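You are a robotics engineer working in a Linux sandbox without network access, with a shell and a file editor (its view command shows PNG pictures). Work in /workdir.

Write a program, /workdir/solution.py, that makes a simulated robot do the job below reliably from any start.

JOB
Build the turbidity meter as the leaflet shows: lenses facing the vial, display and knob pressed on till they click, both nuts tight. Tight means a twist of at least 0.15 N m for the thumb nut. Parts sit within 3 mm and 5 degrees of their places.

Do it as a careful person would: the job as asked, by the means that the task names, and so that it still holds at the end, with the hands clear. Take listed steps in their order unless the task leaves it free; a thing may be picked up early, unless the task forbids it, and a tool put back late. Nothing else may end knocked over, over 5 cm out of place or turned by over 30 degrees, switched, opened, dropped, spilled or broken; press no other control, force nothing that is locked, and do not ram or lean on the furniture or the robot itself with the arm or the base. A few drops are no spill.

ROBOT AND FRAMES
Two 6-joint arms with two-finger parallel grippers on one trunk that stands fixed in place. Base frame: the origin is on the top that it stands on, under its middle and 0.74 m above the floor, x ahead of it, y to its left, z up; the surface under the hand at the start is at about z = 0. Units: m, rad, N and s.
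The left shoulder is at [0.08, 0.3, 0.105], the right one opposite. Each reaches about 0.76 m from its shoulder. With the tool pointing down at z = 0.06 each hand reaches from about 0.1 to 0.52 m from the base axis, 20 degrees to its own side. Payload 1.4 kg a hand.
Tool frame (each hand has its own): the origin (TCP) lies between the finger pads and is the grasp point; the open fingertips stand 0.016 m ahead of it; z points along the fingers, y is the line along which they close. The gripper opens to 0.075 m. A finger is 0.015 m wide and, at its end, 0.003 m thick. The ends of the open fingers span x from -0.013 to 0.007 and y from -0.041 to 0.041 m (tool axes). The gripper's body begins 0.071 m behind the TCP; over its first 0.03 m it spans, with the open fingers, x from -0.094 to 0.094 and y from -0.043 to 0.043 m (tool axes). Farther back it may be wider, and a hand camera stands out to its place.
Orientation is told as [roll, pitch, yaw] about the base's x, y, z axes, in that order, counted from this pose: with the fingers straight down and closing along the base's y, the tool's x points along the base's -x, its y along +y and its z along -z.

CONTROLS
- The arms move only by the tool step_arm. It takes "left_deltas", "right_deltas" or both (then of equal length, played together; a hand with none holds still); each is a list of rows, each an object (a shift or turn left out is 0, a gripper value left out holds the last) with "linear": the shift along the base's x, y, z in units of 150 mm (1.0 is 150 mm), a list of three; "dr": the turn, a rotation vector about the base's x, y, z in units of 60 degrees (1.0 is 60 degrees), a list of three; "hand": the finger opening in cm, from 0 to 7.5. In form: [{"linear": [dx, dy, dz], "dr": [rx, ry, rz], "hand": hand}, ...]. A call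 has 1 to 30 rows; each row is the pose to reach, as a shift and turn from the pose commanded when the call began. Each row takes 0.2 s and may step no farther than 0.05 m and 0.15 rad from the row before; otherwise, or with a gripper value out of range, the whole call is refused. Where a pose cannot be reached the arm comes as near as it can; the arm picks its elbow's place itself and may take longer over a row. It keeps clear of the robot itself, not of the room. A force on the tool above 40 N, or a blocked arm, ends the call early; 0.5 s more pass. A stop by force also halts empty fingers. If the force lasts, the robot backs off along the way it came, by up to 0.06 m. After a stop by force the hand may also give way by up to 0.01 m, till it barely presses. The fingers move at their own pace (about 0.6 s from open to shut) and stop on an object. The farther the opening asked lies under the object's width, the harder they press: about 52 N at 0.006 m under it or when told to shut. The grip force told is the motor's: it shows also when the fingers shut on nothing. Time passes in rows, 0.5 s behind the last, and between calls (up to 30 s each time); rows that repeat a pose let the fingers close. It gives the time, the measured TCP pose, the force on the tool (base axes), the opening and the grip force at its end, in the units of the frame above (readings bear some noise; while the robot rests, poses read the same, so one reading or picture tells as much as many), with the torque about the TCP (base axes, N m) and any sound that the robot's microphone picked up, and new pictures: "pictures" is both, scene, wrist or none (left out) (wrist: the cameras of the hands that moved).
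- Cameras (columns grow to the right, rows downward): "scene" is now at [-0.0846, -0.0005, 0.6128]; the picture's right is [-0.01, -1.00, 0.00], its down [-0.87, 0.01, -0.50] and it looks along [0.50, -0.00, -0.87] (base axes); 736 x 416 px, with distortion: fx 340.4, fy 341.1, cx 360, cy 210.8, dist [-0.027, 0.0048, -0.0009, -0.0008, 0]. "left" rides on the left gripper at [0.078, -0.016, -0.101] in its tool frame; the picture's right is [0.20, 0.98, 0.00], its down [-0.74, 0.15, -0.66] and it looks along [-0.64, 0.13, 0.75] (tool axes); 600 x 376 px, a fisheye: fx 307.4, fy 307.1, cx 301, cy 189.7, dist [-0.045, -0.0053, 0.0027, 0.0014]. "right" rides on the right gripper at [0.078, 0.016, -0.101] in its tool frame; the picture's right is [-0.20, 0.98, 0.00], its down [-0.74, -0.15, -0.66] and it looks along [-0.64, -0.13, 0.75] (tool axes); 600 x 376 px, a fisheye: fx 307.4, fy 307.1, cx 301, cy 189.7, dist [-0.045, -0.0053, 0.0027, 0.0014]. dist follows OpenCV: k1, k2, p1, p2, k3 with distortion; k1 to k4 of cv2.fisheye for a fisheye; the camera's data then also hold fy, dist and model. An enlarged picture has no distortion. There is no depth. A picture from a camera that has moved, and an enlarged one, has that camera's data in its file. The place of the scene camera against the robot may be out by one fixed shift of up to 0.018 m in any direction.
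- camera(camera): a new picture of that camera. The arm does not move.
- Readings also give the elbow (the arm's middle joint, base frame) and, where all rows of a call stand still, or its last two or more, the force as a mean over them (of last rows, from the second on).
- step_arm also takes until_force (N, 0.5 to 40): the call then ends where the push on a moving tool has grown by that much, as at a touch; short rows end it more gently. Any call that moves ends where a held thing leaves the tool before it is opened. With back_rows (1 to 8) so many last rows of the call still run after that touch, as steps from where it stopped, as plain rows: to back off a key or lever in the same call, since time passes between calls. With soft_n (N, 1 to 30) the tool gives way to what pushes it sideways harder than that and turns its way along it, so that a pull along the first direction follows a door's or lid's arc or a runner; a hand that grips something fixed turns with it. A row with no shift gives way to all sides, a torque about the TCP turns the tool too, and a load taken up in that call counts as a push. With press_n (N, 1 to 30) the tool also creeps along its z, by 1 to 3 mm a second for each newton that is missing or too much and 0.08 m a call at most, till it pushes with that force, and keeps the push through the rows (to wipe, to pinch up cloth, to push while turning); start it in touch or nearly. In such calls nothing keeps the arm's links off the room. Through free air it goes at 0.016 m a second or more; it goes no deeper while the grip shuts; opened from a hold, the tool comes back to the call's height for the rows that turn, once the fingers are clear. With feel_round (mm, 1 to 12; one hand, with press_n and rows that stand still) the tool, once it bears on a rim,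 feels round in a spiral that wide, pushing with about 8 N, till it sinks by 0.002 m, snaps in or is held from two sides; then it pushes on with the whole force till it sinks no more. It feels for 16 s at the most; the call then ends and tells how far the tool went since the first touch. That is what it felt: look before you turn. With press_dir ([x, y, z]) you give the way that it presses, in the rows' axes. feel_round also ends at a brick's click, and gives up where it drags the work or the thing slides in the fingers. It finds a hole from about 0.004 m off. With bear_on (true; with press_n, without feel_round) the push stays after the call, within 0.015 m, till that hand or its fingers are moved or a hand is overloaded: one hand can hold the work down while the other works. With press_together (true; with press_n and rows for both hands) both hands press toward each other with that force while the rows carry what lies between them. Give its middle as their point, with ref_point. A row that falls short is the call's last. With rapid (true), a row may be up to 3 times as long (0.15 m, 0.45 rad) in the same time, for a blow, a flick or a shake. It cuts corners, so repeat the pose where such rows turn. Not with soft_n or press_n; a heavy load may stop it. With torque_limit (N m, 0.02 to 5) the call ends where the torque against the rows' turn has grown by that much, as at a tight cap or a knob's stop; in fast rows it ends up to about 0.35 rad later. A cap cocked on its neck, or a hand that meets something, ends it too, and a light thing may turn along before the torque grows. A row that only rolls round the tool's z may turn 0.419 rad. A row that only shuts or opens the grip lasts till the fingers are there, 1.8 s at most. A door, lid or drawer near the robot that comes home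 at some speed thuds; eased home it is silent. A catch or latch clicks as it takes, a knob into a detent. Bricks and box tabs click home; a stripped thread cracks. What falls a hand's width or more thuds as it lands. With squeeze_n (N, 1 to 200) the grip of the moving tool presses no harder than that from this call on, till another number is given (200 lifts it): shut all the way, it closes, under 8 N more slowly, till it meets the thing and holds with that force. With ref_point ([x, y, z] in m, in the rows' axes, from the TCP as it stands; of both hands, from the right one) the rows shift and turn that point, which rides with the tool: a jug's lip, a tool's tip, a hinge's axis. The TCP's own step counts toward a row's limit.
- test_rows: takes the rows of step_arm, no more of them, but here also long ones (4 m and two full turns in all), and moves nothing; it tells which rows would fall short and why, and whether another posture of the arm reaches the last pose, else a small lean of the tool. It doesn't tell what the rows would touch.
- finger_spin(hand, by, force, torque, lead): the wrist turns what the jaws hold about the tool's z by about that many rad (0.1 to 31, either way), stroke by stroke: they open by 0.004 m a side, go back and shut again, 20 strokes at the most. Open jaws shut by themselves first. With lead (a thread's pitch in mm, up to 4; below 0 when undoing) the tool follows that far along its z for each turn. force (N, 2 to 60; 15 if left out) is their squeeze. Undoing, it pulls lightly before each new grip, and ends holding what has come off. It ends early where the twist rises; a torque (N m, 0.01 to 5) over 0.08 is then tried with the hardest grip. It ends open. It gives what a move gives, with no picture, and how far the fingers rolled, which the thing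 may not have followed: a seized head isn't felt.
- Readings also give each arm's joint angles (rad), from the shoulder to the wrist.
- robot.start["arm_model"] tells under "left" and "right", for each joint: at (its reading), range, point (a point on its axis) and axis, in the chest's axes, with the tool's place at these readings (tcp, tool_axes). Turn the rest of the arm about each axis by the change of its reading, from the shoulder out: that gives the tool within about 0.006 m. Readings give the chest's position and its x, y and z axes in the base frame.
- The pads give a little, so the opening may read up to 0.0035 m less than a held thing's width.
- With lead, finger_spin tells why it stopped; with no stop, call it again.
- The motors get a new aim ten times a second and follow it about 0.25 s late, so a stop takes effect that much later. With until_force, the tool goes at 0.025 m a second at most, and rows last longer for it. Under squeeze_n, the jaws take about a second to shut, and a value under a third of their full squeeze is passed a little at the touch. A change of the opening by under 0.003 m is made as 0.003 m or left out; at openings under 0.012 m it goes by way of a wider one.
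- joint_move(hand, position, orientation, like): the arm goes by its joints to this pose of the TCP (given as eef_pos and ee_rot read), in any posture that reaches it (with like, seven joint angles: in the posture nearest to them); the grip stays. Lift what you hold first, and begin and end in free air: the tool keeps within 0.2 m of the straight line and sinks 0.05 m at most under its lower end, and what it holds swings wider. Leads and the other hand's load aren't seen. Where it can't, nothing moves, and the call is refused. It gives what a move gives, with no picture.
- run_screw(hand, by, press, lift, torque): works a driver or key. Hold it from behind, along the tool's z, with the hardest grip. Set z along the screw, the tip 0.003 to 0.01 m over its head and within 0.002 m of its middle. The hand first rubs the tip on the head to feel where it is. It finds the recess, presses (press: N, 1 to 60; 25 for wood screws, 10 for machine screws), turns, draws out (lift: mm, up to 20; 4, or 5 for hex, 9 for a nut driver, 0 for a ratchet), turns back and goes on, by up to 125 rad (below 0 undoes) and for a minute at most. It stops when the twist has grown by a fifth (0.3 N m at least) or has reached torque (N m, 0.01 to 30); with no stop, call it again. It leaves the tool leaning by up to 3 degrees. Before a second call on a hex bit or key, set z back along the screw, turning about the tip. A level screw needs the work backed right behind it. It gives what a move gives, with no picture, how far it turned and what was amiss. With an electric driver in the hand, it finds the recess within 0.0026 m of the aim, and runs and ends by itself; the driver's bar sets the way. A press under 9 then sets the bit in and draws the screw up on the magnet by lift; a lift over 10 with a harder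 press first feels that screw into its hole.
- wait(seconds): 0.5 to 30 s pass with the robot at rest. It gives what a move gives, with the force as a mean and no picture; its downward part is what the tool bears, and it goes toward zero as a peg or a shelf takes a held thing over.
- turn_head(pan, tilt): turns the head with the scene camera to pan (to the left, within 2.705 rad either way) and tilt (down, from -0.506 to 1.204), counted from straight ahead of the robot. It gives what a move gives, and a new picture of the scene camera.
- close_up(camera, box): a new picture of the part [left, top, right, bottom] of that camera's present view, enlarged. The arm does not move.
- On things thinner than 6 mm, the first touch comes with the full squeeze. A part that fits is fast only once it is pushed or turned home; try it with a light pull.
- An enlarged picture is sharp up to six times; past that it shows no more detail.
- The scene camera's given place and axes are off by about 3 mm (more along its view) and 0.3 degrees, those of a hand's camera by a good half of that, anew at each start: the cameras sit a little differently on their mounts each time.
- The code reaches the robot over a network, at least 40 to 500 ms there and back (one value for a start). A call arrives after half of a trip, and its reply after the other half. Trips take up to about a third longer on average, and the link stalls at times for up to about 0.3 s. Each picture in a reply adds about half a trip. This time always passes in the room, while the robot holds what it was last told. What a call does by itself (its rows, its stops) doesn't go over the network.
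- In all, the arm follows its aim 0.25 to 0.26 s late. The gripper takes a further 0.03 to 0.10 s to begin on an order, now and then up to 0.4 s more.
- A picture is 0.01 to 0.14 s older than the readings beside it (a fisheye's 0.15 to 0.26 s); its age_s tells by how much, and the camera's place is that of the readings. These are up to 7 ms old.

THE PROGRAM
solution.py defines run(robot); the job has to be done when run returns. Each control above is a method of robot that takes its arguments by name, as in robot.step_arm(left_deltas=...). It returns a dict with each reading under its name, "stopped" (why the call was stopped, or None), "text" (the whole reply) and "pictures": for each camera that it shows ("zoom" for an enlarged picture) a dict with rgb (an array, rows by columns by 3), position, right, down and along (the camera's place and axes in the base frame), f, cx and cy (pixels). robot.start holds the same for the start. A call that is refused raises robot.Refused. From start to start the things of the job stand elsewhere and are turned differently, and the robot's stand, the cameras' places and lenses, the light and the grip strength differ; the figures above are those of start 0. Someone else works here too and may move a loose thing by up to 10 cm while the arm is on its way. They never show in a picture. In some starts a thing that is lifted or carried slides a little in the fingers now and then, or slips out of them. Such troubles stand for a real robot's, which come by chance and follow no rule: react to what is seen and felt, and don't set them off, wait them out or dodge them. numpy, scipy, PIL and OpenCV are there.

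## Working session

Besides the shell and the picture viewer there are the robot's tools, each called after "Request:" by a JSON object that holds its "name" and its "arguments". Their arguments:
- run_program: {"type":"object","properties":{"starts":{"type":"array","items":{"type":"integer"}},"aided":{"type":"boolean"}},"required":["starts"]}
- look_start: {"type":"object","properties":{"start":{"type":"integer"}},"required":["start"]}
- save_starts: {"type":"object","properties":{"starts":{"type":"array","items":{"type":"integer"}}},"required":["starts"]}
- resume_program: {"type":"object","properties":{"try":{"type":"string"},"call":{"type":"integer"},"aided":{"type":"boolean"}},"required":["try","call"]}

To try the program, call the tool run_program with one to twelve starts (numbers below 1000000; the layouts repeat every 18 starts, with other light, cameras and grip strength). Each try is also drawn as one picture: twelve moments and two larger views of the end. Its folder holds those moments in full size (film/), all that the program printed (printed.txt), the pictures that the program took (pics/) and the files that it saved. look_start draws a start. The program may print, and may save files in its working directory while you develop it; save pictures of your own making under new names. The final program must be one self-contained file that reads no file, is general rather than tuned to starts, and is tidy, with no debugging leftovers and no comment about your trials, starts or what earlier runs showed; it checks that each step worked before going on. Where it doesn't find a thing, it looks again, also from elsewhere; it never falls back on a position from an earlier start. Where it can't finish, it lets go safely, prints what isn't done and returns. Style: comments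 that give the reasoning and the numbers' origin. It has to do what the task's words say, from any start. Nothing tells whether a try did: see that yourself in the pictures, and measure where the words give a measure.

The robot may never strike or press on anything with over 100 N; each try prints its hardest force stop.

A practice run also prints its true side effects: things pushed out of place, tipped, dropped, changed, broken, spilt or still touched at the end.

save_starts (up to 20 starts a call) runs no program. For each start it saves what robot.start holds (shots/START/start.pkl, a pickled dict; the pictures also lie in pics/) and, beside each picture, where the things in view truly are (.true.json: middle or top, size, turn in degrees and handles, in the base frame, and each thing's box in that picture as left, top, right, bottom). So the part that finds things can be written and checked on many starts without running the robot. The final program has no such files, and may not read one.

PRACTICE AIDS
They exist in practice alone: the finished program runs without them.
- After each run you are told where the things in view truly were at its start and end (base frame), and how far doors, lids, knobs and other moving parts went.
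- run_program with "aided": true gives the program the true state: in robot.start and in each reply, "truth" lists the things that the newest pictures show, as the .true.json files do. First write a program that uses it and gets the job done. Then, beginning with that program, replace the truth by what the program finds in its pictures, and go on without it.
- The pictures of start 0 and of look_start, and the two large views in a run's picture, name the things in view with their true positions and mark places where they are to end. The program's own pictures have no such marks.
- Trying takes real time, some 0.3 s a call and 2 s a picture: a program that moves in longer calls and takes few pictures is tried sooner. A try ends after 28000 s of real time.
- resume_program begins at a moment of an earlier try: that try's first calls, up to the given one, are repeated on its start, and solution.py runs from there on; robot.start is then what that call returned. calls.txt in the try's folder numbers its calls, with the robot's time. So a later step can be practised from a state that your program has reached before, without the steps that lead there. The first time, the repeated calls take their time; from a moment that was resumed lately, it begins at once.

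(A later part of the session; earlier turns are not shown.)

```bash
cd /workdir; cat src/h_handling.py
```

```text
# ----------------------------------------------------------------------------
# Picking up and setting down.
# ----------------------------------------------------------------------------

def apart(A, B):
    """How far two tool poses lie apart; a turn counts as it shows 30 mm from the grasp point."""
    miss = difference(A, B)
    return norm(miss[:3]) + 30 * norm(miss[3:])


class Handler(Planner):
    def travel(self, arm, goal, opening=None):
        self.give_way(arm)
        width = max(arm.opening, opening or 0)
        path = self.way_to(arm, goal, width, 0 if arm.held else 95)
        if opening and opening > arm.opening + 3 and arm.tool[2, 3] < 92:
            # The fingers open only over the tallest part, the 64 mm of a stud.
            rise = next(i for i, q in enumerate(path) if forward(arm.side, q)[2, 3] > 90 or i > 3)
            follow(arm, path[:rise + 1])
            path = path[rise + 1:]
        follow(arm, path, opening)

    def come_to(self, arm, T, within):
        """Settle at a pose till the readings agree with it."""
        for _ in range(3):
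            if arm.go(T):
                raise Trouble(f'the {arm.side} hand was stopped')
            if apart(arm.tool, T) < within:
                break

    def close_look(self, eye, thing, margin=8):
        return eye.photo(apply(inverse(eye.tool) @ thing.T, outline_of(thing.shape, margin, 60)))

    def pick(self, move):
        arm, thing, grasp = move.arm, move.thing, move.grasp
        lift, rest = lift_for(thing, thing.T, thing.T @ grasp.T), thing.rest
        if grasp.turn is not None:
            lift += 30  # else the camera may be level with the part
        self.travel(arm, raised(thing.T @ grasp.T, lift + 18), grasp.opening)
        thing.loosen(1.5, 2)
        self.look_round(arm)
        # Sideways errors are taken out while the fingers are still well over the part.
        if norm(difference(arm.tool, raised(thing.T @ grasp.T, lift))[:2]) > 4:
            self.come_to(arm, raised(thing.T @ grasp.T, lift + 8), 4)
        for count in range(3):
            self.come_to(arm, raised(thing.T @ grasp.T, lift), 1.2)
            picture = self.close_look(arm, thing)
            known = count or thing.shape.righted
            fit = self.fit(arm, [picture], thing) if known else self.fit_either_way(arm, picture, thing)
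            if not self.learn(arm, thing, fit):
                thing.lose()
                raise Trouble(f'the {thing.kind} is not where it was')
            if thing.rest is not rest:
                raise Trouble(f'the {thing.kind} stands the other way round')
            if apart(arm.tool, raised(thing.T @ grasp.T, lift)) < 2:
                break
        arm.go(thing.T @ grasp.T, stride=8)
        if apart(arm.tool, thing.T @ grasp.T) > 2.5:
            arm.go(thing.T @ grasp.T)
        if apart(arm.tool, thing.T @ grasp.T) > 6:
            grasp.cost += 1
            raise Trouble(f'the fingers do not get round the {thing.kind}')
        arm.set_fingers(0, squeeze_n=30 if thing.kind == 'vial' else 200)
        arm.held, arm.grasp, arm.grip = thing, grasp, inverse(arm.tool) @ thing.T
        arm.grip[1, 3] = inverse(grasp.T)[1, 3]  # the fingers have centred it
        arm.go(raised(arm.tool, 10))
        if move.turn is not None:
            arm.grip, thing.shape, thing.doubtful = arm.grip @ move.turn, thing.shape.righted, True
        if move.seat is not None:
            self.check_grip(arm)
        elif not self.holds(arm):
            raise Trouble(f'the {thing.kind} is not in the hand')

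    def holds(self, arm):
        """The pads give, so the opening reads up to 3.5 mm under the width."""
        return -4.5 < arm.opening - arm.grasp.width < 2

    def check_grip(self, arm, picture=None):
        if not self.holds(arm):
            raise Trouble(f'the {arm.held.kind} is not in the hand')
        if not self.measure_grip(arm, [picture or arm.photo(apply(arm.grip, outline_of(arm.held.shape, 8, 60)))]):
            # It may have slid out of that picture.
            if not self.measure_grip(arm, [arm.photo(apply(arm.grip, outline_of(arm.held.shape, 20, 60)))], 0.35):
                raise Trouble(f'the {arm.held.kind} cannot be made out in the hand')

    def let_go(self, arm):
        """Open the fingers, and lift them clear of the part."""
        thing, T = arm.held, arm.tool @ arm.grip
        arm.set_fingers(min(75, arm.grasp.width + 6))
        arm.held = None
        arm.go(raised(arm.tool, lift_for(thing, T, arm.tool) + 6))

    def set_down(self, arm, spot):
        thing = arm.held
        self.travel(arm, raised(spot, 12) @ inverse(arm.grip))
        self.look_round(arm)
        if not self.holds(arm):
            raise Trouble(f'the {thing.kind} is not in the hand')
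        self.measure_grip(arm, [arm.photo(apply(arm.grip, outline_of(thing.shape, 12, 60)))], margin=0.2)
        self.come_to(arm, raised(spot, 5) @ inverse(arm.grip), 1.5)
        # The arm lags by up to 4 mm, so the part just touches the table.
        arm.go(raised(spot, -4) @ inverse(arm.grip), stride=4, bearing=True)
        T = arm.tool @ arm.grip
        thing.put(upright(*T[:2, 3], 0, yaw_of(T)))
        self.let_go(arm)
        if not self.observe(arm, [self.close_look(arm, thing)], thing):
            thing.lose(fell=True)


# ----------------------------------------------------------------------------
# Finding the parts.
# ----------------------------------------------------------------------------

class Finder(Handler):
    def hover(self, arm, x, y):
        """Hold the hand camera 230 mm over the table, looking outward past this place."""
        away = np.array([x, y]) - shoulder(arm.side)[:2]
        self.travel(arm, upright(x, y, 130, 0.5 * np.arctan2(away[1], away[0])) @ DOWN, None if arm.held else 75)

    def charts(self):
        """Views of the table: from the head past the arms in two postures, then from the hands."""
        swings = (1.8, 0) if abs(self.arms[0].joints[0]) + abs(self.arms[1].joints[0]) > 0.2 else (None, 1.8)
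        for swing in swings:
            for arm in self.arms if swing is not None else ():
                self.park(arm, swing)
            chart = Chart(self.head, np.array([280, 0, 0]))
            self.find_leaflet(chart.picture)
            yield chart
        for arm in self.arms:
            for x, y in ((330, 80), (200, 80), (330, 300), (230, 330), (150, 490)):
                self.hover(arm, x, y * SIDES[arm.side])
                self.look_round(arm)
                yield Chart(arm, arm.tool[:3, 3] * [1, 1, 0])

    def find_leaflet(self, picture):
        """It stands behind the parts and faces the robot; the arms have to keep off it."""
        tool = self.head.tool
        found = [match for yaw in np.arange(-10, 11, 2) * DEG for y in (-170, 0, 170)
                 for match in sweep(picture, LEAFLET, inverse(tool) @ upright(510, y, 0, yaw), [], 3, 90, tool[:2, :3])]
        score, T = max(found, key=lambda match: match[0])
        say('LEAFLET', round(score, 2), (tool @ T)[:3, 3])
        if score > 0.3:
            self.clutter = [(LEAFLET, tool @ T)]

    def postures(self, thing):
        return POSTURES[thing.kind] if thing.upset else [self.model(thing)]

    def judge(self, chart, picture, thing, shape, place):
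        """Match a close-up in colours and in edges; returns the sum of both scores, pose and fit."""
        step = float(np.clip(shape.reach / 16, 0.8, 4))
        likeness, T = max(chart.matches(picture, shape, turns_of(shape, place, step), 15, step),
                          key=lambda match: match[0])
        if likeness < 0.55:
            say('   JUDGE', thing.kind, _name(shape), round(likeness, 2))
            return 0, T, None
        # Its place is left open, so that the filter ties it to this camera's errors.
        thing.put(T, 25, 5, shape)
        fit = self.fit_either_way(chart.eye, picture, thing, 6)
        say('   JUDGE', thing.kind, _name(shape), round(likeness, 2), round(fit.quality, 2))
        return likeness + fit.quality, thing.T, fit

    def confirm(self, chart, thing, T, shape):
        """Take a close-up of a guess, and find the posture that explains it best."""
        thing.put(T, shape=shape)
        picture = self.close_look(chart.eye, thing, 18)
        shapes = self.postures(thing)
        verdicts = [self.judge(chart, picture, thing, shape, T[:3, 3]) for shape in shapes]
        best = np.argmax([verdict[0] for verdict in verdicts])
        score, T, fit = verdicts[best]
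        thing.put(T, 25, 5, shapes[best])
        # True matches score 1.5 to 1.9. Among several postures, a false one is likelier to come close.
        thing.lost = not (score > (1.45 if thing.upset else 1.3) and self.learn(chart.eye, thing, fit))
        thing.doubtful = len(shapes) > 1
        say('  CONFIRM', thing.kind, chart.eye.side, 'posture', best, T[:2, 3], round(yaw_of(thing.T) / DEG), round(score, 2), 'NO' if thing.lost else '')
        return not thing.lost

    def examine(self, thing):
        """See from close by which way up a part is. If that fails, the former verdict stands."""
        place, shape, thing.doubtful = thing.T, thing.shape, False
        views = [(arm, upright(*place[:2, 3], max(90, shape.high[2] + 65), yaw * DEG) @ DOWN)
                 for arm in self.arms for yaw in range(-120, 121, 30)]
        arm, T = max(views, key=lambda view: min(view[0].slack(view[1]).min(), 0.3) + body_gap(view[1]) / 50)
        if body_gap(T) > 30:
            self.travel(arm, T, 75)
            self.look_round(arm, without=thing)
            if not self.confirm(Chart(arm, place[:3, 3]), thing, place, shape):
                thing.put(place, 3, 5, shape)
            thing.doubtful = False

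    def search(self, chart, thing):
        origin, tried = apply(chart.eye.tool, chart.picture.eye), 0
        others = self.standing(self.members(thing))
        screens = self.clutter + [(part.shape, part.T) for part in self.built if thing is not self.chassis]
        for likeness, T, shape in chart.guesses(self.postures(thing)):
            if likeness < 0.5 or tried == 7:
                break
            middle = apply(T, shape.middle * [1, 1, 0.5])
            behind = cast(screens, origin, unit(middle - origin)[None])[0][0] < norm(middle - origin) - 30
            refuted = sum(norm(T[:3, 3] - place) < 15 for place in thing.misses) > 1
            if not behind and not refuted and clearance(middle[None], others + FIXTURES) > 4:
                tried += 1
                if self.confirm(chart, thing, T, shape):
                    break

    def find(self, wanted):
        """Look for all that is lost, the largest first, till these things are found."""
        charts = self.charts()
        while any(thing.lost for thing in wanted):
            chart = next(charts, None)
            if chart is None:
                return False
            for thing in sorted(self.things, key=lambda thing: -thing.shape.reach):
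                if thing.lost:
                    self.search(chart, thing)
        return True

    def survey(self):
        """Find all parts; then a hand camera shows how far the head camera is out."""
        self.find(self.things)
        for arm in self.arms:
            self.hover(arm, 270, 110 * SIDES[arm.side])
            self.look_round(arm)
        self.park(arm)
        self.find_leaflet(self.head.photo())
```

```bash
cd /workdir; cat src/i_building.py
```

```text
# ----------------------------------------------------------------------------
# Building a part in.
# ----------------------------------------------------------------------------

class Search:
    """Where a seat's mouth may lie round its measured pose, given the dips that missed it."""

    def __init__(self, kind):
        # The third axis is a turn, told as the shift that it gives the part's ends.
        self.lever = 0 if kind in ROUND else SHAPES[kind].high[:2].max()
        ticks = np.arange(-15, 16) * 0.2
        self.places = np.stack(np.meshgrid(ticks, ticks, ticks[7:-7]), -1)
        square = dot(self.places[..., :2], self.places[..., :2])
        self.chance = ((np.exp(-square / (2 * 0.6 ** 2)) + 0.04 * np.exp(-square / (2 * 1.6 ** 2)))
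                       * np.exp(-0.5 * (self.places[..., 2] / (0.01 + 0.3 * DEG * self.lever)) ** 2))

    def missed(self, at):
        """The seats have about half a millimetre of play to each side."""
        self.chance *= 1 - 0.8 * (np.abs(self.places - [*at[:2], at[5] * self.lever]).max(-1) < 0.5)

    def best(self):
        x, y, end = self.places.reshape(-1, 3)[gaussian_filter(self.chance, 2).argmax()]
        return np.array([x, y, 0, 0, 0, end / max(self.lever, 1)])


LEVEL = np.array([1, 1, 0, 0, 0, 1])  # the parts of a change that keep a thing level
STIFFNESS = 0.7  # N per mm that the aim lies beyond the hand; 0.4 to 1.1 over the table
TOUCH = 6  # N: the joints' friction alone reads as up to 4


class Builder(Finder):
    def aim(self, move, height, aside=np.zeros(6)):
        """The tool's pose with the held part that far over its seat."""
        return self.chassis.T @ raised(changed(move.seat, aside * LEVEL), height) @ inverse(move.arm.grip)

    def offset(self, move):
        """How the held part lies from its seat, in the chassis' axes."""
        return difference(inverse(self.chassis.T) @ move.arm.tool @ move.arm.grip, move.seat)

    def see_chassis(self, arm, pictures):
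        if not self.observe(arm, pictures, self.chassis, 0.4):
            # A push may have shifted it.
            self.chassis.loosen(8, 4)
            if not self.observe(arm, pictures[:1], self.chassis):
                self.chassis.lost = True
                raise Trouble('the chassis is not where it was')

    def sight(self, move):
        """Measure the chassis, the very feature that takes the part, and the part in the fingers."""
        arm, thing, seat = move.arm, move.thing, SEATS[move.thing.kind]
        if not self.holds(arm):
            raise Trouble(f'the {thing.kind} is not in the hand')
        carrier = self.first(seat.carrier)
        mouth = outline_of(thing.shape, 6, 60) * [1, 1, 0] + seat.gates[0] * UP
        points = np.vstack([apply(arm.grip, outline_of(thing.shape, 3, 60)),
                            apply(inverse(arm.tool) @ self.chassis.T @ move.seat, mouth)])
        pictures = [arm.photo(), arm.photo(points)]
        self.see_chassis(arm, pictures)
        on_pin = thing.kind in ('nut', 'knob')
        guide, place = (PIN, raised(move.seat, seat.gates[0])) if on_pin else (carrier.shape, carrier.seat)
        if place is not None:
            C = inverse(arm.tool) @ self.chassis.T
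            fit = locate(pictures[1:], guide, C @ place, spread([0.6, 0.6, 0.3], [0.1, 0.1, 0.5], C),
                         self.scene(arm, [carrier]))
            if fit.quality > guide.sure and fit.count > 30:
                found = changed(place, difference(inverse(C) @ fit.T, place) * [1, 1, 0, 0, 0, not on_pin])
                move.seat = found @ inverse(place) @ move.seat
                if not on_pin:
                    carrier.seat = found
        self.check_grip(arm, pictures[1])
        T = self.aim(move, 2)
        if arm.slack(T).min() < -0.03 or room(T, arm.opening + 4, self.obstacles()) < 0.1:
            raise Trouble(f'the {thing.kind} cannot be brought home as it is held')

    def approach(self, move):
        """Bring the held part over the mouth of its seat."""
        arm, seat = move.arm, SEATS[move.thing.kind]
        self.chassis.loosen(1, 0.5)
        # The cover would hide the chassis, so it first hovers beside it, away from the camera's side.
        side = np.sign((inverse(self.chassis.T) @ self.aim(move, 0) @ arm.lens.T)[1, 3])
        aside = np.array([0, -60 * side * (move.thing.kind == 'cover'), 0, 0, 0, 0])
        self.travel(arm, self.aim(move, seat.free + 16, aside))
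        self.sight(move)
        self.come_to(arm, self.aim(move, seat.free + 9, aside), 1.5)
        self.sight(move)
        if seat.free > seat.gates[0]:
            self.come_to(arm, self.aim(move, seat.free + 6), 1)
        # From here on the hand comes from above each time, and its misses are learned as a bias.
        arm.lag = np.zeros(6)

    def push(self, move, force, bottom=-np.inf):
        """Lower the aim till the part bears with this force, clicks, or is down at `bottom`."""
        arm = move.arm
        for _ in range(6):
            missing = force - arm.reading('wrist_force')[2]
            if missing < 1 or self.link.clicked or self.offset(move)[2] < bottom + 1:
                break
            if arm.go(raised(arm.aimed, -np.clip(missing / move.stiffness, 2, 10)), stride=4, bearing=True):
                break
            say('    push', dv(self.offset(move)), arm.reading('wrist_force'))

    def dip(self, move, gate, aside, force, bottom):
        """Lower the part at one spot till it bears with this force; returns where it stops. It
        always comes from the same side, so that the joints' friction errs alike each time."""
        arm = move.arm
        arm.go(self.aim(move, gate + 9, aside + [1.5, 1.5, 0, 0, 0, 0]), self.aim(move, gate + 4, aside),
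               self.aim(move, gate - force / move.stiffness, aside), stride=5, bearing=True)
        self.push(move, force, bottom)
        if not self.holds(arm):
            raise Trouble(f'the {move.thing.kind} is not in the hand')
        felt, beyond = arm.reading('wrist_force')[2], (arm.tool - arm.aimed)[2, 3]
        if felt > 4 and beyond > 4:
            move.stiffness = np.clip(felt / beyond, 0.45, 1.1)
        say('  DIP', dv(self.offset(move)), 'aim', dv(aside * LEVEL)[[0, 1, 5]], 'gate', gate, 'beyond', round(beyond, 1), 'F', arm.reading('wrist_force'))
        return self.offset(move)

    def feel_bias(self, move, gate):
        """By how much the hand misses its aim when it comes down at this gate.

        Pictures tell least well how far along the line of sight a part is. So where there is room,
        it is touched down well beside its mouth, whose height is known.
        """
        arm, beside = move.arm, np.array([0, -5, 0, 0, 0, 0])
        if gate != SEATS[move.thing.kind].free:
            arm.go(self.aim(move, gate + 12), self.aim(move, gate + 5), stride=6, bearing=True)
            return self.offset(move)
        at = self.dip(move, gate, beside, TOUCH, gate - 5)
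        if abs(gate - at[2]) < 4:
            ray = unit(arm.grip[:3, 3] - arm.lens.eye)
            arm.grip[:3, 3] += ray * (gate - at[2]) / (arm.tool[2, :3] @ ray)
        return at - beside

    def enter(self, move, gate, bottom, bias):
        """Dip the part at a gate till it goes through, and down to the height `bottom`."""
        arm, kind, search = move.arm, move.thing.kind, Search(move.thing.kind)
        # The display's pins take 9 N even when they fit. The cover, caught on one stud, pivots
        # in the fingers at 3 N; it is set on lightly, and only pushed when it lies as meant.
        force, first_stop = {'display': (13, bottom), 'cover': (3, gate)}.get(kind, (TOUCH, bottom))
        for count in range(32):
            if count % 8 == 7:
                arm.go(self.aim(move, gate + 9), stride=5, bearing=True)
                self.sight(move)
                bias = self.feel_bias(move, gate)
            wanted = search.best()
            aside = wanted - bias
            at = self.dip(move, gate, aside, force, first_stop)
            bias = bias + 0.6 * (at - wanted)
            if kind == 'cover':
                if count % 3 < 2 and norm((at - wanted) * [1, 1, 0, 0, 0, search.lever]) > 0.5:
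                    continue
                self.push(move, TOUCH, bottom)
            height = self.offset(move)[2]
            down = height < bottom + 1 + (gate - bottom) / 5
            if down and kind in CLICKING:
                self.push(move, 30)
            if self.link.clicked or (down and kind not in CLICKING):
                return bias
            search.missed(at)
            if down or kind == 'cover' or height < gate - 3:
                # It has jammed halfway, which may have turned it in the fingers.
                arm.go(self.aim(move, gate + 9, aside), stride=5, bearing=True)
                self.check_grip(arm)
        arm.grasp.cost += 2
        raise Trouble(f'the {kind} does not go in')

    def inspect(self, arm, thing, seat):
        """How a part lies from this pose in the chassis, or None if it is not seen near it."""
        self.chassis.loosen(1.5, 1)
        self.observe(arm, [arm.photo()], self.chassis, 0.4)
        C = inverse(arm.tool) @ self.chassis.T
        fit = locate([self.close_look(arm, thing)], thing.shape, C @ seat, spread([1, 1, 3], 2, C),
                     self.scene(arm, [thing]), 4, up=C[:3, 2])
        miss = difference(inverse(C) @ fit.T, seat)
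        say('   SEATED', thing.kind, dv(miss), round(fit.quality, 2))
        return miss if fit.quality > 0.4 else None

    def fit_in(self, move):
        arm, thing, seat = move.arm, move.thing, SEATS[move.thing.kind]
        self.approach(move)
        self.link.clicked = False
        bias = self.feel_bias(move, seat.gates[0])
        for gate, bottom in zip(seat.gates, [gate + 7 for gate in seat.gates[1:]] + [seat.rest]):
            bias = self.enter(move, gate, bottom, bias)
        # It is let go under a light push, so that it neither drops nor springs aside.
        rest = seat.rest * (thing.kind == 'nut')
        arm.go(self.aim(move, rest - 4, -bias), stride=6, bearing=True)
        thing.seat = raised(move.seat, rest)
        self.let_go(arm)
        miss = self.inspect(arm, thing, thing.seat)
        if thing.kind in CLICKING:
            return
        if miss is None:
            thing.lose(fell=True)
            raise Trouble(f'the {thing.kind} is not seen in its seat')
        # A part that is not home lies on the rim; with one edge on the lowest, it tilts by 4 degrees.
        high = miss[2] > 1 + (seat.gates[-1] - seat.rest) / 2
        if high or norm(miss[3:5]) > 3.5 * DEG:
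            thing.put(self.chassis.T @ changed(thing.seat, miss))
            raise Trouble(f'the {thing.kind} is not home')


# ----------------------------------------------------------------------------
# Screwing a nut down. It takes six turns of 1 mm, clockwise from above.
# ----------------------------------------------------------------------------

class Strokes:
    """An arm's way round a nut: the yaws from `first` down to `last`, with one grasp."""

    def __init__(self, arm, nut, grasp, first, last):
        self.arm, self.nut, self.grasp, self.first, self.last = arm, nut, grasp, first, last

    def at(self, yaw, height=0):
        """The pads cover the nut's knurled rim all the way down if it counts as halfway."""
        return upright(*self.nut.T[:2, 3], SEATS['nut'].places[0][2, 3] + 3 + height, yaw) @ self.grasp.T

    @property
    def middle(self):
        return (self.first + self.last) / 2

    @property
    def yaw(self):
        return self.middle + wrap(yaw_of(self.arm.tool @ inverse(self.grasp.T)) - self.middle)

    def path(self, yaws, height=0):
        return [self.arm.joints_at(self.at(yaw, height)) for yaw in yaws]

    def turn_to(self, yaw, step=0.13, height=0, **options):
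        yaws = np.linspace(self.yaw, yaw, int(abs(yaw - self.yaw) / step) + 2)[1:]
        return self.arm.play(self.path(yaws, height), **options)


class Screwer(Builder):
    OPENING = 34  # 5 mm clear of the nut on each side

    def strokes_for(self, nut):
        """The longest free way round a nut. Near the mast, a tool that leans away gets farther."""
        things, options = self.obstacles(nut), []
        yaws = np.arange(126) * np.pi / 31.5
        for arm, grasp in itertools.product(self.arms, GRASPS[nut.shape][:7]):
            strokes = Strokes(arm, nut, grasp, 0, 0)
            free = [strain(arm, T, 25) < 1.3 and room(T, self.OPENING, things) > 1 for T in map(strokes.at, yaws[:63])]
            for run in re.finditer('1+', ''.join(str(int(value)) for value in 2 * free)):
                first, last = yaws[run.end() - 1], yaws[run.start()]
                options.append((min(first - last, 3) - grasp.cost / 2, Strokes(arm, nut, grasp, first, last)))
        options.sort(key=lambda option: -option[0])
        return (strokes for _, strokes in options
                if strokes.first - strokes.last > 0.8 and self.allowed(strokes.arm, strokes.at(strokes.middle)))

    def trim(self, strokes):
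        """Keep the strokes within the robot's own margin round its body."""
        ends = []
        for end in (strokes.first, strokes.last):
            yaws = np.linspace(strokes.middle, end, 16)
            short = self.short_rows(strokes.arm, strokes.path(yaws))
            ends.append(yaws[max(0, short[0] - 2)] if short else end)
        strokes.first, strokes.last = ends

    def regrip(self, strokes, yaw, squeeze):
        arm = strokes.arm
        arm.set_fingers(self.OPENING)
        if strokes.turn_to(yaw):
            raise Trouble('the hand was stopped beside the nut')
        self.come_to(arm, strokes.at(yaw), 1.5)
        arm.set_fingers(0, squeeze_n=squeeze)
        if abs(arm.opening - 23) > 3:
            raise Trouble('the nut is not between the fingers')

    def wrench(self, strokes):
        """Twist slowly with the full grip, bearing down so that the chassis stays put. Returns if
        the twist rose by 0.25 N m, which leaves a margin over the 0.15 N m asked for."""
        arm, start = strokes.arm, min(strokes.first, max(strokes.yaw, strokes.middle + 0.3))
        self.regrip(strokes, start, 200)
        arm.go(strokes.at(start, -9), bearing=True)
        stopped = strokes.turn_to(start - 0.55, 0.02, -9, torque_limit=0.25, bearing=True)
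        say('  WRENCH', round((start - strokes.yaw) / DEG), arm.reading('ft_torque'), arm.reading('wrist_force'), stopped)
        arm.go(strokes.at(strokes.yaw, -2), bearing=True)
        return 'torque' in (stopped or '')

    def tighten(self, nut):
        for strokes in self.strokes_for(nut):
            arm = strokes.arm
            self.travel(arm, strokes.at(strokes.middle, 28), self.OPENING)
            self.trim(strokes)
            say('  RANGE', arm.side, strokes.grasp.pitch, round(strokes.first - strokes.last, 2))
            if strokes.first - strokes.last > 0.7:
                break
        else:
            raise Trouble('no hand can turn the nut')
        self.come_to(arm, strokes.at(strokes.middle, 22), 1.5)
        miss = self.inspect(arm, nut, nut.seat)
        if miss is not None:
            nut.seat = changed(nut.seat, miss * [0.5, 0.5, 0, 0, 0, 0])
        self.come_to(arm, strokes.at(strokes.middle), 1.5)
        tight, limit = False, nut.turns + 10
        while not tight and nut.turns < limit:
            # A light grip slips before the thread or the chassis' hold on the table gives.
            self.regrip(strokes, strokes.first, 12)
            stopped = strokes.turn_to(strokes.last, torque_limit=0.1)
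            nut.turns += max(0.5, strokes.first - strokes.yaw) / (2 * np.pi)
            say('  STROKE', round(nut.turns, 2), dv(difference(arm.tool, strokes.at(strokes.yaw))), arm.reading('ft_torque'), stopped)
            tight = (stopped or nut.turns > 7.5) and self.wrench(strokes)
        arm.set_fingers(self.OPENING)
        arm.go(strokes.at(strokes.yaw, 25))
        home = raised(nut.seat, SEATS['nut'].places[0][2, 3] - nut.seat[2, 3])
        if tight and nut.turns < 5.5:
            # Tight too soon: it may be cocked on the thread, and then it stands high.
            miss = self.inspect(arm, nut, home)
            tight = miss is not None and miss[2] < 2
        if not tight:
            strokes.grasp.cost += 1
            raise Trouble('the nut is not tight')
        nut.seat = home


# ----------------------------------------------------------------------------
# The job.
# ----------------------------------------------------------------------------

class Job(Screwer):
    def __init__(self, robot):
        super().__init__(robot)
        self.done = [self.chassis]

    def advance(self, kind):
        """Make the next move toward building in one part of this kind."""
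        parts = [thing for thing in self.things if thing.kind == kind and thing not in self.done]
        if not self.find([self.chassis] + parts[:1] * all(part.lost for part in parts)):
            for part in parts:
                part.upset, part.misses = part.upset or part.lost, []
            raise Impasse(f'the {"chassis" if self.chassis.lost else kind} is nowhere to be seen')
        started = [part for part in parts if part.seat is not None]
        if started:
            self.tighten(started[0])
            self.done.append(started[0])
            return
        for part in parts:
            if part.doubtful and not part.lost:
                self.examine(part)
                return
        moves = [move for move in (self.plan(part) for part in parts if not part.lost) if move]
        if not moves:
            for part in parts:
                part.lose()
            raise Impasse(f'no hand can take the {kind} to its seat')
        move = min(moves, key=lambda move: move.cost)
        say('=====', kind, move.arm.side, 'width', move.grasp.width, 'pitch', move.grasp.pitch, 'cost', round(move.cost, 1), 'turn' if move.turn is not None else 'spot' if move.seat is None else '')
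        try:
            self.pick(move)
            if move.seat is None:
                self.set_down(move.arm, move.spot)
            else:
                self.fit_in(move)
        except Trouble:
            move.grasp.cost += 0.5
            raise
        if move.seat is not None and kind != 'nut':
            self.done.append(move.thing)

    def free_hands(self):
        """After a trouble: lift the hands straight out of the work, and set down what they hold."""
        for arm in self.arms:
            if arm.held and not self.holds(arm):
                arm.held.lose(fell=True)
                arm.held = None
            if not arm.held and arm.reading('grasp_force') > 3:
                arm.set_fingers(min(75, arm.opening + 8))
            if arm.tool[2, 3] < 125:
                follow(arm, route(arm, raised(arm.tool, 130 - arm.tool[2, 3]), [], 0, 0))
            if arm.held:
                self.find([self.chassis])
                spot = self.spot_for(arm, arm.held, inverse(arm.grip), arm.opening + 6)
                if spot is None:
                    raise Impasse(f'there is no place for the {arm.held.kind}')
                self.set_down(arm, spot)

    def take_step(self, kind):
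        """Build in one part of this kind. That takes three moves at most; the rest are for troubles."""
        count, troubled, patience = len(self.done), False, 24
        while patience > 0:
            patience -= 1
            try:
                if troubled:
                    self.free_hands()
                self.advance(kind)
                troubled = False
            except (Trouble, self.link.robot.Refused) as trouble:
                print(f'{kind}: {trouble}')
                say('TROUBLE', trouble)
                troubled = True
                patience -= 7 * isinstance(trouble, Impasse)
            if len(self.done) > count:
                return
        raise Trouble(f'the {kind} could not be built in')

    def withdraw(self):
        try:
            self.free_hands()
            for arm in self.arms:
                self.park(arm)
        except (Trouble, self.link.robot.Refused) as trouble:
            print(f'The hands are not clear: {trouble}')


def run(robot):
    job = Job(robot)
    try:
        job.survey()
        for kind in STEPS:
            job.take_step(kind)
    except (Trouble, robot.Refused) as trouble:
        print(f'Stopped: {trouble}')
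    job.withdraw()
    left = STEPS[len(job.done) - 1:]
    print(f'Not built in: {", ".join(left)}.' if left else 'The meter is built.')
```

```bash
cd /workdir; cat dev/t4.py; echo ------; cat dev/t6.py; echo ------; cat dev/t7.py; echo -----; cat dev/t8.py; echo -----; cat dev/e9.py; echo ----; cat dev/tail.py; echo ----; cat dev/ck.py; cat dev/ed.py dev/build.sh dev/dsum.sh
```

```text
# identification on the saved drop pictures
from offline import *
import offline
def P(d):
    p=Picture.__new__(Picture); p.__dict__.update(d); p.pyramid={}; return p
class E(Eye):
    fingers=Group([])
    def __init__(s,belief,tool,whole,zoom,side):
        s.belief=belief; s.mount=tool; s.whole,s.zoom=P(whole),P(zoom); s.lens=s.whole; s.side=side
        s.index=belief.add(np.zeros(6),np.repeat([2 if side!='scene' else 4,0.3*DEG],3))
        if side!='scene': s.fingers=fingers_at(75)
    tool=Head.tool; sensitivity=Head.sensitivity
    def photo(s,points=None): return s.whole if points is None else s.zoom
out=[]
import dv
def say(*a): out.append(a)
dv.say=say; dv._name=lambda s:''
for r in sys.argv[1:]:
    for kind,t,views in pickle.load(open(f'/workdir/runs/{r}/drops.pkl','rb')):
        if len(POSTURES[kind])==1: continue
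        for k,(tool,whole,zoom) in enumerate(views):
            b=Job.__new__(Job); b.belief=Belief(); b.arms=[]; b.clutter=[]
            b.chassis=Thing(b.belief,'chassis',None); th=Thing(b.belief,kind,b.chassis); th.upset=True; b.things=[b.chassis,th]
            eye=E(b.belief,tool,whole,zoom,'scene' if k==0 else 'hand'); c=1000*np.array(t['centre'])
            out.clear(); t0=time.time(); b.confirm(Chart(eye,c*[1,1,0]),th,upright(*c[:2]),th.shape)
            J=[f"{a[3]:.2f}"+(f"+{a[4]:.2f}" if len(a)>4 else '     ') for a in out if 'JUDGE' in a[0]]
            print(f"{kind:8s}{t['tilt']:4d}",eye.side[0],'->',POSTURES[kind].index(th.shape),'LOST' if th.lost else '    ',' '.join(J),(th.T[:2,3]-c[:2]).round(0),f'{time.time()-t0:.1f}s')
------
from dv import *
import json,glob
def say(*a): pass
class E(Eye):
    tool=EYE
    def __init__(s,p): s.p=p
    def photo(s): return s.p
def lying(P,L=(46,51)):
    return Shape([disc(0,0,24.2,0,L[0],P[0]),disc(0,0,24.2,L[0],L[1],P[1]),disc(0,0,24.8,51,62,P[2],fillet=0.7)],1.2,pale=True,turned=True).toppled()
P=[((177,162,138),(150,126,96)),((107,96,93),(100,85,70)),((225,214,212),(160,138,117))]; L=eval(sys.argv[1])
cases=[]
for r,(x,y) in {'031_start14':(320,217),'031_start16':(322,311),'031_start17':(308,221),'031_start6':(114,3),'031_start9':(269,249),'030_start15':(370,-314)}.items():
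    fs=sorted(glob.glob(f'/workdir/runs/{r}/pics/*_scene.png'),key=lambda f:int(f.split('/')[-1].split('_')[0]))
    f=fs[-2]; d=json.load(open(f.replace('.png','.json'))); d['rgb']=cv2.imread(f)[...,::-1].copy()
    cases.append((r,np.array([x,y,0.]),Chart(E(Picture(d,camera_pose(d))),np.array([280,0,0]))))
for it in (2,):
    s=lying(P,L); acc={}
    for r,c,ch in cases:
        l,T=max(ch.matches(ch.picture,s,turns_of(s,c,0.8),24,1.5),key=lambda m:m[0])
        pts=lattice(T[:3,3]+[0,0,12],45,1.0); o=ch.picture.eye; rays=unit(pts.reshape(-1,3)-o)
        dep,col=cast([(s,T)],o,rays); tones=ch.tones(ch.picture,pts,1.0).reshape(-1,3); lg=np.linalg.solve(TONES,tones.T).T+TABLE
        for i,so in enumerate(s.solids):
            for k in (0,1):
                m=np.all(np.abs(col-so.paint[k])<1e-6,1)&(dep<np.inf); acc.setdefault((i,k),[]).append(lg[m])
        if it==2:
            g=[(round(a,2),TT[:2,3].round(),sh is s) for a,TT,sh in itertools.islice(ch.guesses([SHAPES['vial'],s]),30)]
            rank=[i for i,x in enumerate(g) if norm(x[1]-c[:2])<30]
            print(r,round(l,2),(T[:3,3]-c).round(),'rank',rank[:1],[g[i][0] for i in rank[:1]],'top',[(x[0],x[1].tolist()) for x in g[:3]])
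    P=[[tuple((np.exp(np.median(np.vstack(acc[i,k]),0))-DARK).round().astype(int).tolist()) for k in (0,1)] for i in range(3)]; print(P)
------
from dv import *
def say(*a): pass
def load(f):
    d=pickle.load(open(f,'rb')); pics=[]
    for v in d['pics']:
        p=Picture.__new__(Picture); p.__dict__.update(v); p.rgb=cv2.imdecode(v['rgb'],1); pics.append(p)
    return d,pics
cases=[load('/workdir/runs/031_start3/fit405.pkl'),load('/workdir/runs/031_start6/fit706.pkl')]
import glob
for f in sorted(glob.glob('/workdir/runs/031_start3/fit4[0-9][0-9].pkl'))[:0]: print(f)
thread=((55,27,2),)*2
def nut(h,hole,foot):
    return Shape([disc(0,0,23.9,h,18,BRASS,fillet=0.4),disc(0,0,foot,0,h,BRASS,holes=[disc(0,0,hole,0,h,thread)])],1,turned=True).toppled().toppled(turned=True)
res=[]
for h in (7.8,8.5,9.2,10,11):
  for hole in (6.6,7.2,7.8):
    for foot in (13,14):
        s=nut(h,hole,foot); q=[locate(p,s,d['prior'],d['cov'],[],*d['a'],**d['k']) for d,p in cases]
        res.append((round(sum(f.quality for f in q)/2,2),h,hole,foot,[round(f.quality,2) for f in q]))
res.sort(reverse=True); [print(r) for r in res[:6]]
s=nut(*res[0][1:4]); ims=[overlay(p[0],[(s,locate(p,s,d['prior'],d['cov'],[],*d['a'],**d['k']).T)],up=2) for d,p in cases]
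# hood
f=[f for f in sorted(glob.glob('/workdir/runs/031_start9/fit*.pkl')) if pickle.load(open(f,'rb'))['shape']=='hood']; print(f[:3],len(f))
sheet(ims,['a','b'],cols=2,w=500,h=500)
-----
exec(open('t7.py').read().split("res=[]")[0])
def nut(z0,hole):
    return Shape([disc(0,0,23.9,7.8,18,BRASS,fillet=0.4,holes=[disc(0,0,6.6,7.8,18,thread)]),disc(0,0,14,z0,7.8,BRASS,holes=[disc(0,0,hole,z0,7.8,thread)])],1,turned=True).toppled().toppled(turned=True)
for z0 in (0,.5,1,1.5):
    for hole in (6.2,6.6):
        s=nut(z0,hole); print(z0,hole,[round(float(locate(p,s,d['prior'],d['cov'],[],*d['a'],**d['k']).quality),2) for d,p in cases])
ref=cv2.imread('/workdir/runs/031_start9/fit662.jpg')[::-1,::-1].astype(float)[::8,::8]
fs=[f for f in glob.glob('/workdir/runs/031_start9/pics/*_zoom.png') if 1200<int(f.split('/')[-1].split('_')[0])<1900]
def err(f):
    im=cv2.imread(f)[::8,::8]; return np.abs(255*(im/255.)**.75-ref).mean() if im.shape==ref.shape else 99
f=min(fs,key=err); print(f,err(f))
d=json.load(open(f.replace('.png','.json'))); d['rgb']=cv2.imread(f)[...,::-1].copy(); pic=Picture(d,camera_pose(d))
px=np.array([pic.size[0]*(1-0.52),pic.size[1]*(1-0.47)]); ray=pic.T[:3,:3]@np.r_[(px-pic.centre)/pic.f,1]; c=pic.eye+ray*(17-pic.eye[2])/ray[2]
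base=locate([pic],SHAPES['hood'],upright(*c[:2]),spread(8,[4,4,1]),[],12); print(base.quality)
def hood(D,fil,ch):
    return Shape([disc(0,0,40,0,34,BLACK,fillet=fil,holes=[disc(0,0,D,0,31,PIT)])],1.5,turned=True).toppled().toppled(turned=True)
for D in (33.5,34,34.5,35,35.5,36):
    print(D,[round(float(locate([pic],hood(D,fil,0),base.T,spread(2,1),[],3).quality),2) for fil in (1.5,0.8)])
s=hood(35,1.5,0); sheet([overlay(pic,[(s,locate([pic],s,base.T,spread(2,1),[],3).T)],up=2,gamma=0.5)],['h'],cols=1,w=500,h=500)
-----
def drop(b,thing,rng):
    """Topple one part on purpose, to try the recovery."""
    ways={(arm,g):g.cost for arm in b.arms for g in GRASPS[thing.shape]}
    move=next(b.takes(thing,thing.T,ways)); b.pick(move); arm=move.arm
    things=b.obstacles(thing)
    places=[np.array([x,y,0.]) for x in range(190,380,20) for y in range(-330,331,20) if y*SIDES[arm.side]>-40 and norm(np.array([x,y,105])-shoulder(arm.side))>200]
    place=max(places,key=lambda p:min(70,clearance(p+np.array([[0,0,5.]]),things,200))+rng.uniform(0,15))
    for _ in range(200):
        tip=[(0,45*DEG,0),(0,-40*DEG,0),(40*DEG,0,0),(-40*DEG,0,0)][rng.integers(4)]
        T=upright(*place[:2],rng.uniform(70,100),rng.uniform(-3,3))@pose(turn=tip)@DOWN
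        if arm.slack(T).min()>0.1 and room(T,40,things)>7 and body_gap(T)>45: break
    else: T=upright(*place[:2],90)@DOWN
    b.travel(arm,T); arm.set_fingers(min(75,arm.opening+15)); arm.held=None; b.link.call('wait',seconds=2)
    b.park(arm); thing.lose(fell=True); say('DROPPED',thing.kind,place); tell_truth(b,[thing.kind])
def run(robot):
    fresh=robot.start['t']<=1
    start=int(os.getcwd().split('start')[-1].split('_')[0]); rng=np.random.default_rng(start)
    if fresh: job=Job(robot); first=0; job.survey()
    else: job,first=restore(robot,Job)
    try:
        for step in range(first,LAST):
            kind=STEPS[step]
            if len(POSTURES[kind])>1 and (fresh or step>first) and step not in [k for k in (1,2,3) if k!=1+start%3]:
                try: drop(job,next(t for t in job.things if t.kind==kind and t not in job.done and not t.lost),rng)
                except Exception: say(traceback.format_exc()); job.free_hands()
            checkpoint(job,step)
            try: job.take_step(kind)
            except Trouble as e: print('FAILED',e); say('TROUBLE FAILED',e); job.free_hands()
            tell_truth(job,[kind])
    except Exception:
        say(traceback.format_exc()); print('Stopped:',traceback.format_exc().splitlines()[-1])
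    job.withdraw(); tell_truth(job)
    left=STEPS[len(job.done)-1:]; print(f'Not built in: {", ".join(left)}.' if left else 'The meter is built.'); say('END',left,'cpu',round(_time.process_time()))
_examine=Finder.examine
def examine(self,thing):
    _examine(self,thing); say('EXAMINED',thing.kind,POSTURES[thing.kind].index(thing.shape),thing.T[:2,3],round(yaw_of(thing.T)/DEG)); tell_truth(self,[thing.kind])
Finder.examine=examine
----


# ---- development only ----
import pickle, time as _time, traceback
np.set_printoptions(precision=2, suppress=True, linewidth=200)
KIND={'meter chassis':'chassis','optics block':'block','lamp card':'lamp','beam sensor card':'beam','scatter sensor card':'scatter','main board':'board','battery pack':'battery','display module':'display','meter cover':'cover','thumb nut':'nut','reading knob':'knob','measuring vial':'vial','light hood':'hood'}
_F=open('log.txt','w'); _N=[0]; _LINK=[None]
def say(*a): print(*a,file=_F,flush=True)
def dv(d): return np.r_[d[:3],d[3:]/DEG]
_call=Link.call
def _logged(self,name,**k):
    _LINK[0]=self; before=self.last; r=_call(self,name,**k); _N[0]+=1
    if 'left_eef_pos' in r and name!='turn_head':
        hs=[h for h in SIDES if h+'_deltas' in k or k.get('hand')==h]
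        for h in hs:
            n=len(k.get(h+'_deltas',[])); o={a:b for a,b in k.items() if 'deltas' not in a and a!='hand'}
            say(f"#{_N[0]} t={r['t']:.0f} {name[:4]} {h[0]} n={n}",(1000*np.array(r[h+'_eef_pos'])).round(1),'F',np.array(r[h+'_wrist_force']),'Tz',r[h+'_ft_torque'][2],'w',round(1000*r[h+'_gripper_width'],1),r[h+'_grasp_force'],o or '',r['stopped'] or '')
        extra=[l for l in r['text'].split('\n') if not l.startswith(('t:','left_','right_','chest','head pan','left joints','right joints'))]
        if extra: say('      TEXT',' | '.join(extra)[:600])
        keys={a for a in set(r)-set(before)-{'stopped','text','pictures','truth'} if 'allow' not in a and 'mean force' not in a}
        if keys: say('      KEYS',{a:r[a] for a in keys})
    return r
Link.call=_logged
SAVE={'vial','knob','nut','pin','hood','battery','cover','group','block','lamp','beam','scatter','board','display'}
def _name(shape): return next((n for n,s in {**{f'{k}{i or ""}':s for k in POSTURES for i,s in enumerate(POSTURES[k])},'pin':PIN,'leaflet':LEAFLET,'f1':FINGERS[1],'f-1':FINGERS[-1]}.items() if s is shape),'group')
def _plain(shape): return [(_plain(s),T) for s,T in shape.members] if isinstance(shape,Group) else _name(shape)
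_play=Arm.play; LAGS=[]
def play(self,*a,**k):
    r=_play(self,*a,**k)
    if not self.bearing: LAGS.append(joints_for(self.side,self.sent)-self.joints); np.save('lags.npy',LAGS) if len(LAGS)%50==0 else None
    return r
Arm.play=play
KEEP=False; _locate=locate; _K=[0]
def locate(pictures,shape,prior,covariance,others=(),*a,**k):
    t=_time.process_time(); f=_locate(pictures,shape,prior,covariance,others,*a,**k); _K[0]+=1
    name=_name(shape)
    if name in SAVE and (f.quality<0.62 or KEEP):
        pickle.dump(dict(pics=[{**p.__dict__,'pyramid':{},'rgb':cv2.imencode('.png',p.rgb)[1]} for p in pictures],shape=_plain(shape),prior=prior,cov=covariance,others=[(_plain(s),T) for s,T in others],a=a,k=k,T=f.T),open(f'fit{_K[0]:03d}.pkl','wb'))
    say(f'   fit{_K[0]} {name} q={f.quality:.2f} n={f.count}','d',dv(difference(f.T,prior)),'sd',dv(np.sqrt(np.diag(f.covariance))),f'{_time.process_time()-t:.1f}s')
    if pictures[0].model is None or f.quality<0.5:
        pic=pictures[0]; im=(255*(pic.rgb/255.)**0.75).astype(np.uint8)
        e=Edges(pic,shape,f.T,others,pic.pixel_size(f.T[:3,3]),most=500)
        if len(e.points):
            e.trace(level_for(pic,f.T[:3,3],0.12),5); g,w,J=e.match(f.T,2*np.maximum(np.hypot(0.12,e.vague)/pic.pixel_size(f.T[:3,3]),0.5*e.scale))
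            for p,ww in zip(e.pixels,w): cv2.circle(im,tuple((p*16).astype(int)),18,(0,255,0) if ww>0.4 else (255,0,0),-1,cv2.LINE_AA,4)
        cv2.imwrite(f'fit{_K[0]:03d}.jpg',im[::-1,::-1,::-1] if pic.rgb.shape[1]!=736 else im[...,::-1],[cv2.IMWRITE_JPEG_QUALITY,88])
    return f
def truth_things(reply):
    return [(KIND[t['name']],t) for t in reply.get('truth',[]) if t['name'] in KIND]
def tell_truth(b,kinds=None):
    if 'truth' not in b.link.robot.start: return
    T=truth_things(b.link.call('camera',camera='scene')); c=[t for k,t in T if k=='chassis']
    C=upright(1000*c[0]['centre'][0],1000*c[0]['centre'][1],0,c[0]['yaw']*DEG) if c else b.chassis.T
    for k,t in T:
        if kinds is None or k in kinds:
            p=apply(inverse(C),1000*np.array(t['centre']))
            say('   TRUTH',k,t['centre'],'in chassis',p.round(1),'foot',round(p[2]-500*t['size'][2],1),'yaw',round(wrap(t['yaw']*DEG-yaw_of(C))/DEG,1),'tilt',t.get('tilt'))
----
import os
def checkpoint(b,step):
    b.link.call('wait',seconds=0.5)
    eye=lambda a:{k:({**v.__dict__,'pyramid':{}} if k=='lens' else v) for k,v in a.__dict__.items() if k not in('link','belief','held','grasp')}
    pickle.dump(dict(step=step,x=b.belief.x,P=b.belief.P,things=[{**{k:v for k,v in t.__dict__.items() if k not in('belief','chassis','shape')},'posture':POSTURES[t.kind].index(t.shape)} for t in b.things],done=[b.things.index(t) for t in b.done],
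      arms=[eye(a) for a in b.arms],head=eye(b.head),n=_N[0],clutter=[T for _,T in b.clutter]),open(f'ck{step:02d}.pkl','wb')); say('CHECKPOINT',step,'call',_N[0])
def restore(robot,cls,path=None):
    d=pickle.load(open(path or open('/workdir/dev/resume.txt').read().strip(),'rb'))
    b=cls.__new__(cls); b.link=Link(robot); b.belief=Belief(); b.belief.x,b.belief.P=d['x'],d['P']; b.things=[]; b.clutter=[(LEAFLET,T) for T in d['clutter']]
    def eye(cls,v):
        a=cls.__new__(cls); a.__dict__.update(v); a.link,a.belief=b.link,b.belief; a.held=a.grasp=None
        a.lens=Picture.__new__(Picture); a.lens.__dict__.update(v['lens']); return a
    b.arms=[eye(Arm,v) for v in d['arms']]; b.head=eye(Head,d['head'])
    for v in d['things']:
        if not isinstance(v,dict): v=dict(zip(('kind','index','rest','seat','lost'),v),posture=0)
        t=Thing(Belief(),v['kind'],None); t.__dict__.update(v); t.belief,t.shape=b.belief,POSTURES[t.kind][v['posture']]; b.things.append(t)
    b.chassis=b.things[0]; b.done=[b.things[i] for i in d['done']]
    for t in b.things: t.chassis=b.chassis
    _N[0]=d['n']; return b,d['step']
LAST=13
def prepare(job): pass
def run(robot):
    fresh=robot.start['t']<=1
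    if not fresh: job,first=restore(robot,Job)
    else: job=Job(robot); first=0
    try:
        if fresh: job.survey(); prepare(job)
        say('FOUND',[(t.kind,'LOST' if t.lost else np.r_[t.T[:2,3],yaw_of(t.T)/DEG].round(1).tolist()) for t in job.things]); say('HEAD',dv(job.belief.x[job.head.index]))
        for step in range(first,LAST):
            checkpoint(job,step); job.take_step(STEPS[step]); tell_truth(job,[STEPS[step]])
    except Exception:
        say(traceback.format_exc()); print('Stopped:',traceback.format_exc().splitlines()[-1])
    job.withdraw(); tell_truth(job)
    left=STEPS[len(job.done)-1:]; print(f'Not built in: {", ".join(left)}.' if left else 'The meter is built.'); say('END',left,'cpu',round(_time.process_time()))
def edit(p,*pairs):
    p='/workdir/src/'+p; s=open(p).read()
    for a,b in pairs:
        assert s.count(a)==1,(p,a,s.count(a)); s=s.replace(a,b)
    open(p,'w').write(s)
#!/bin/bash
# usage: build.sh [extra files]
cd /workdir; cat src/*.py "$@" > solution.py; python3 -m py_compile solution.py && wc -l solution.py
#!/bin/bash
for d in /workdir/runs/$1_start*; do echo; echo "--- $(basename $d)"; grep -E "DROPPED|EXAMINED|=====|TROUBLE|TRUTH|Error|END" $d/log.txt | awk '/TRUTH/{if(p && $5!="0.06]")printf " t%s", $NF; next} /DROPPED/{p=1; printf "\nDROP %s", $2; next} /EXAMINED/{p=1; printf " > ex%s", $3; next} /=====/{p=0; printf " > %s", ($NF=="turn"||$NF=="spot"?$NF:"seat:" $2); next} {p=0; printf " > [%s]", substr($0,9,42)}'; done
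```

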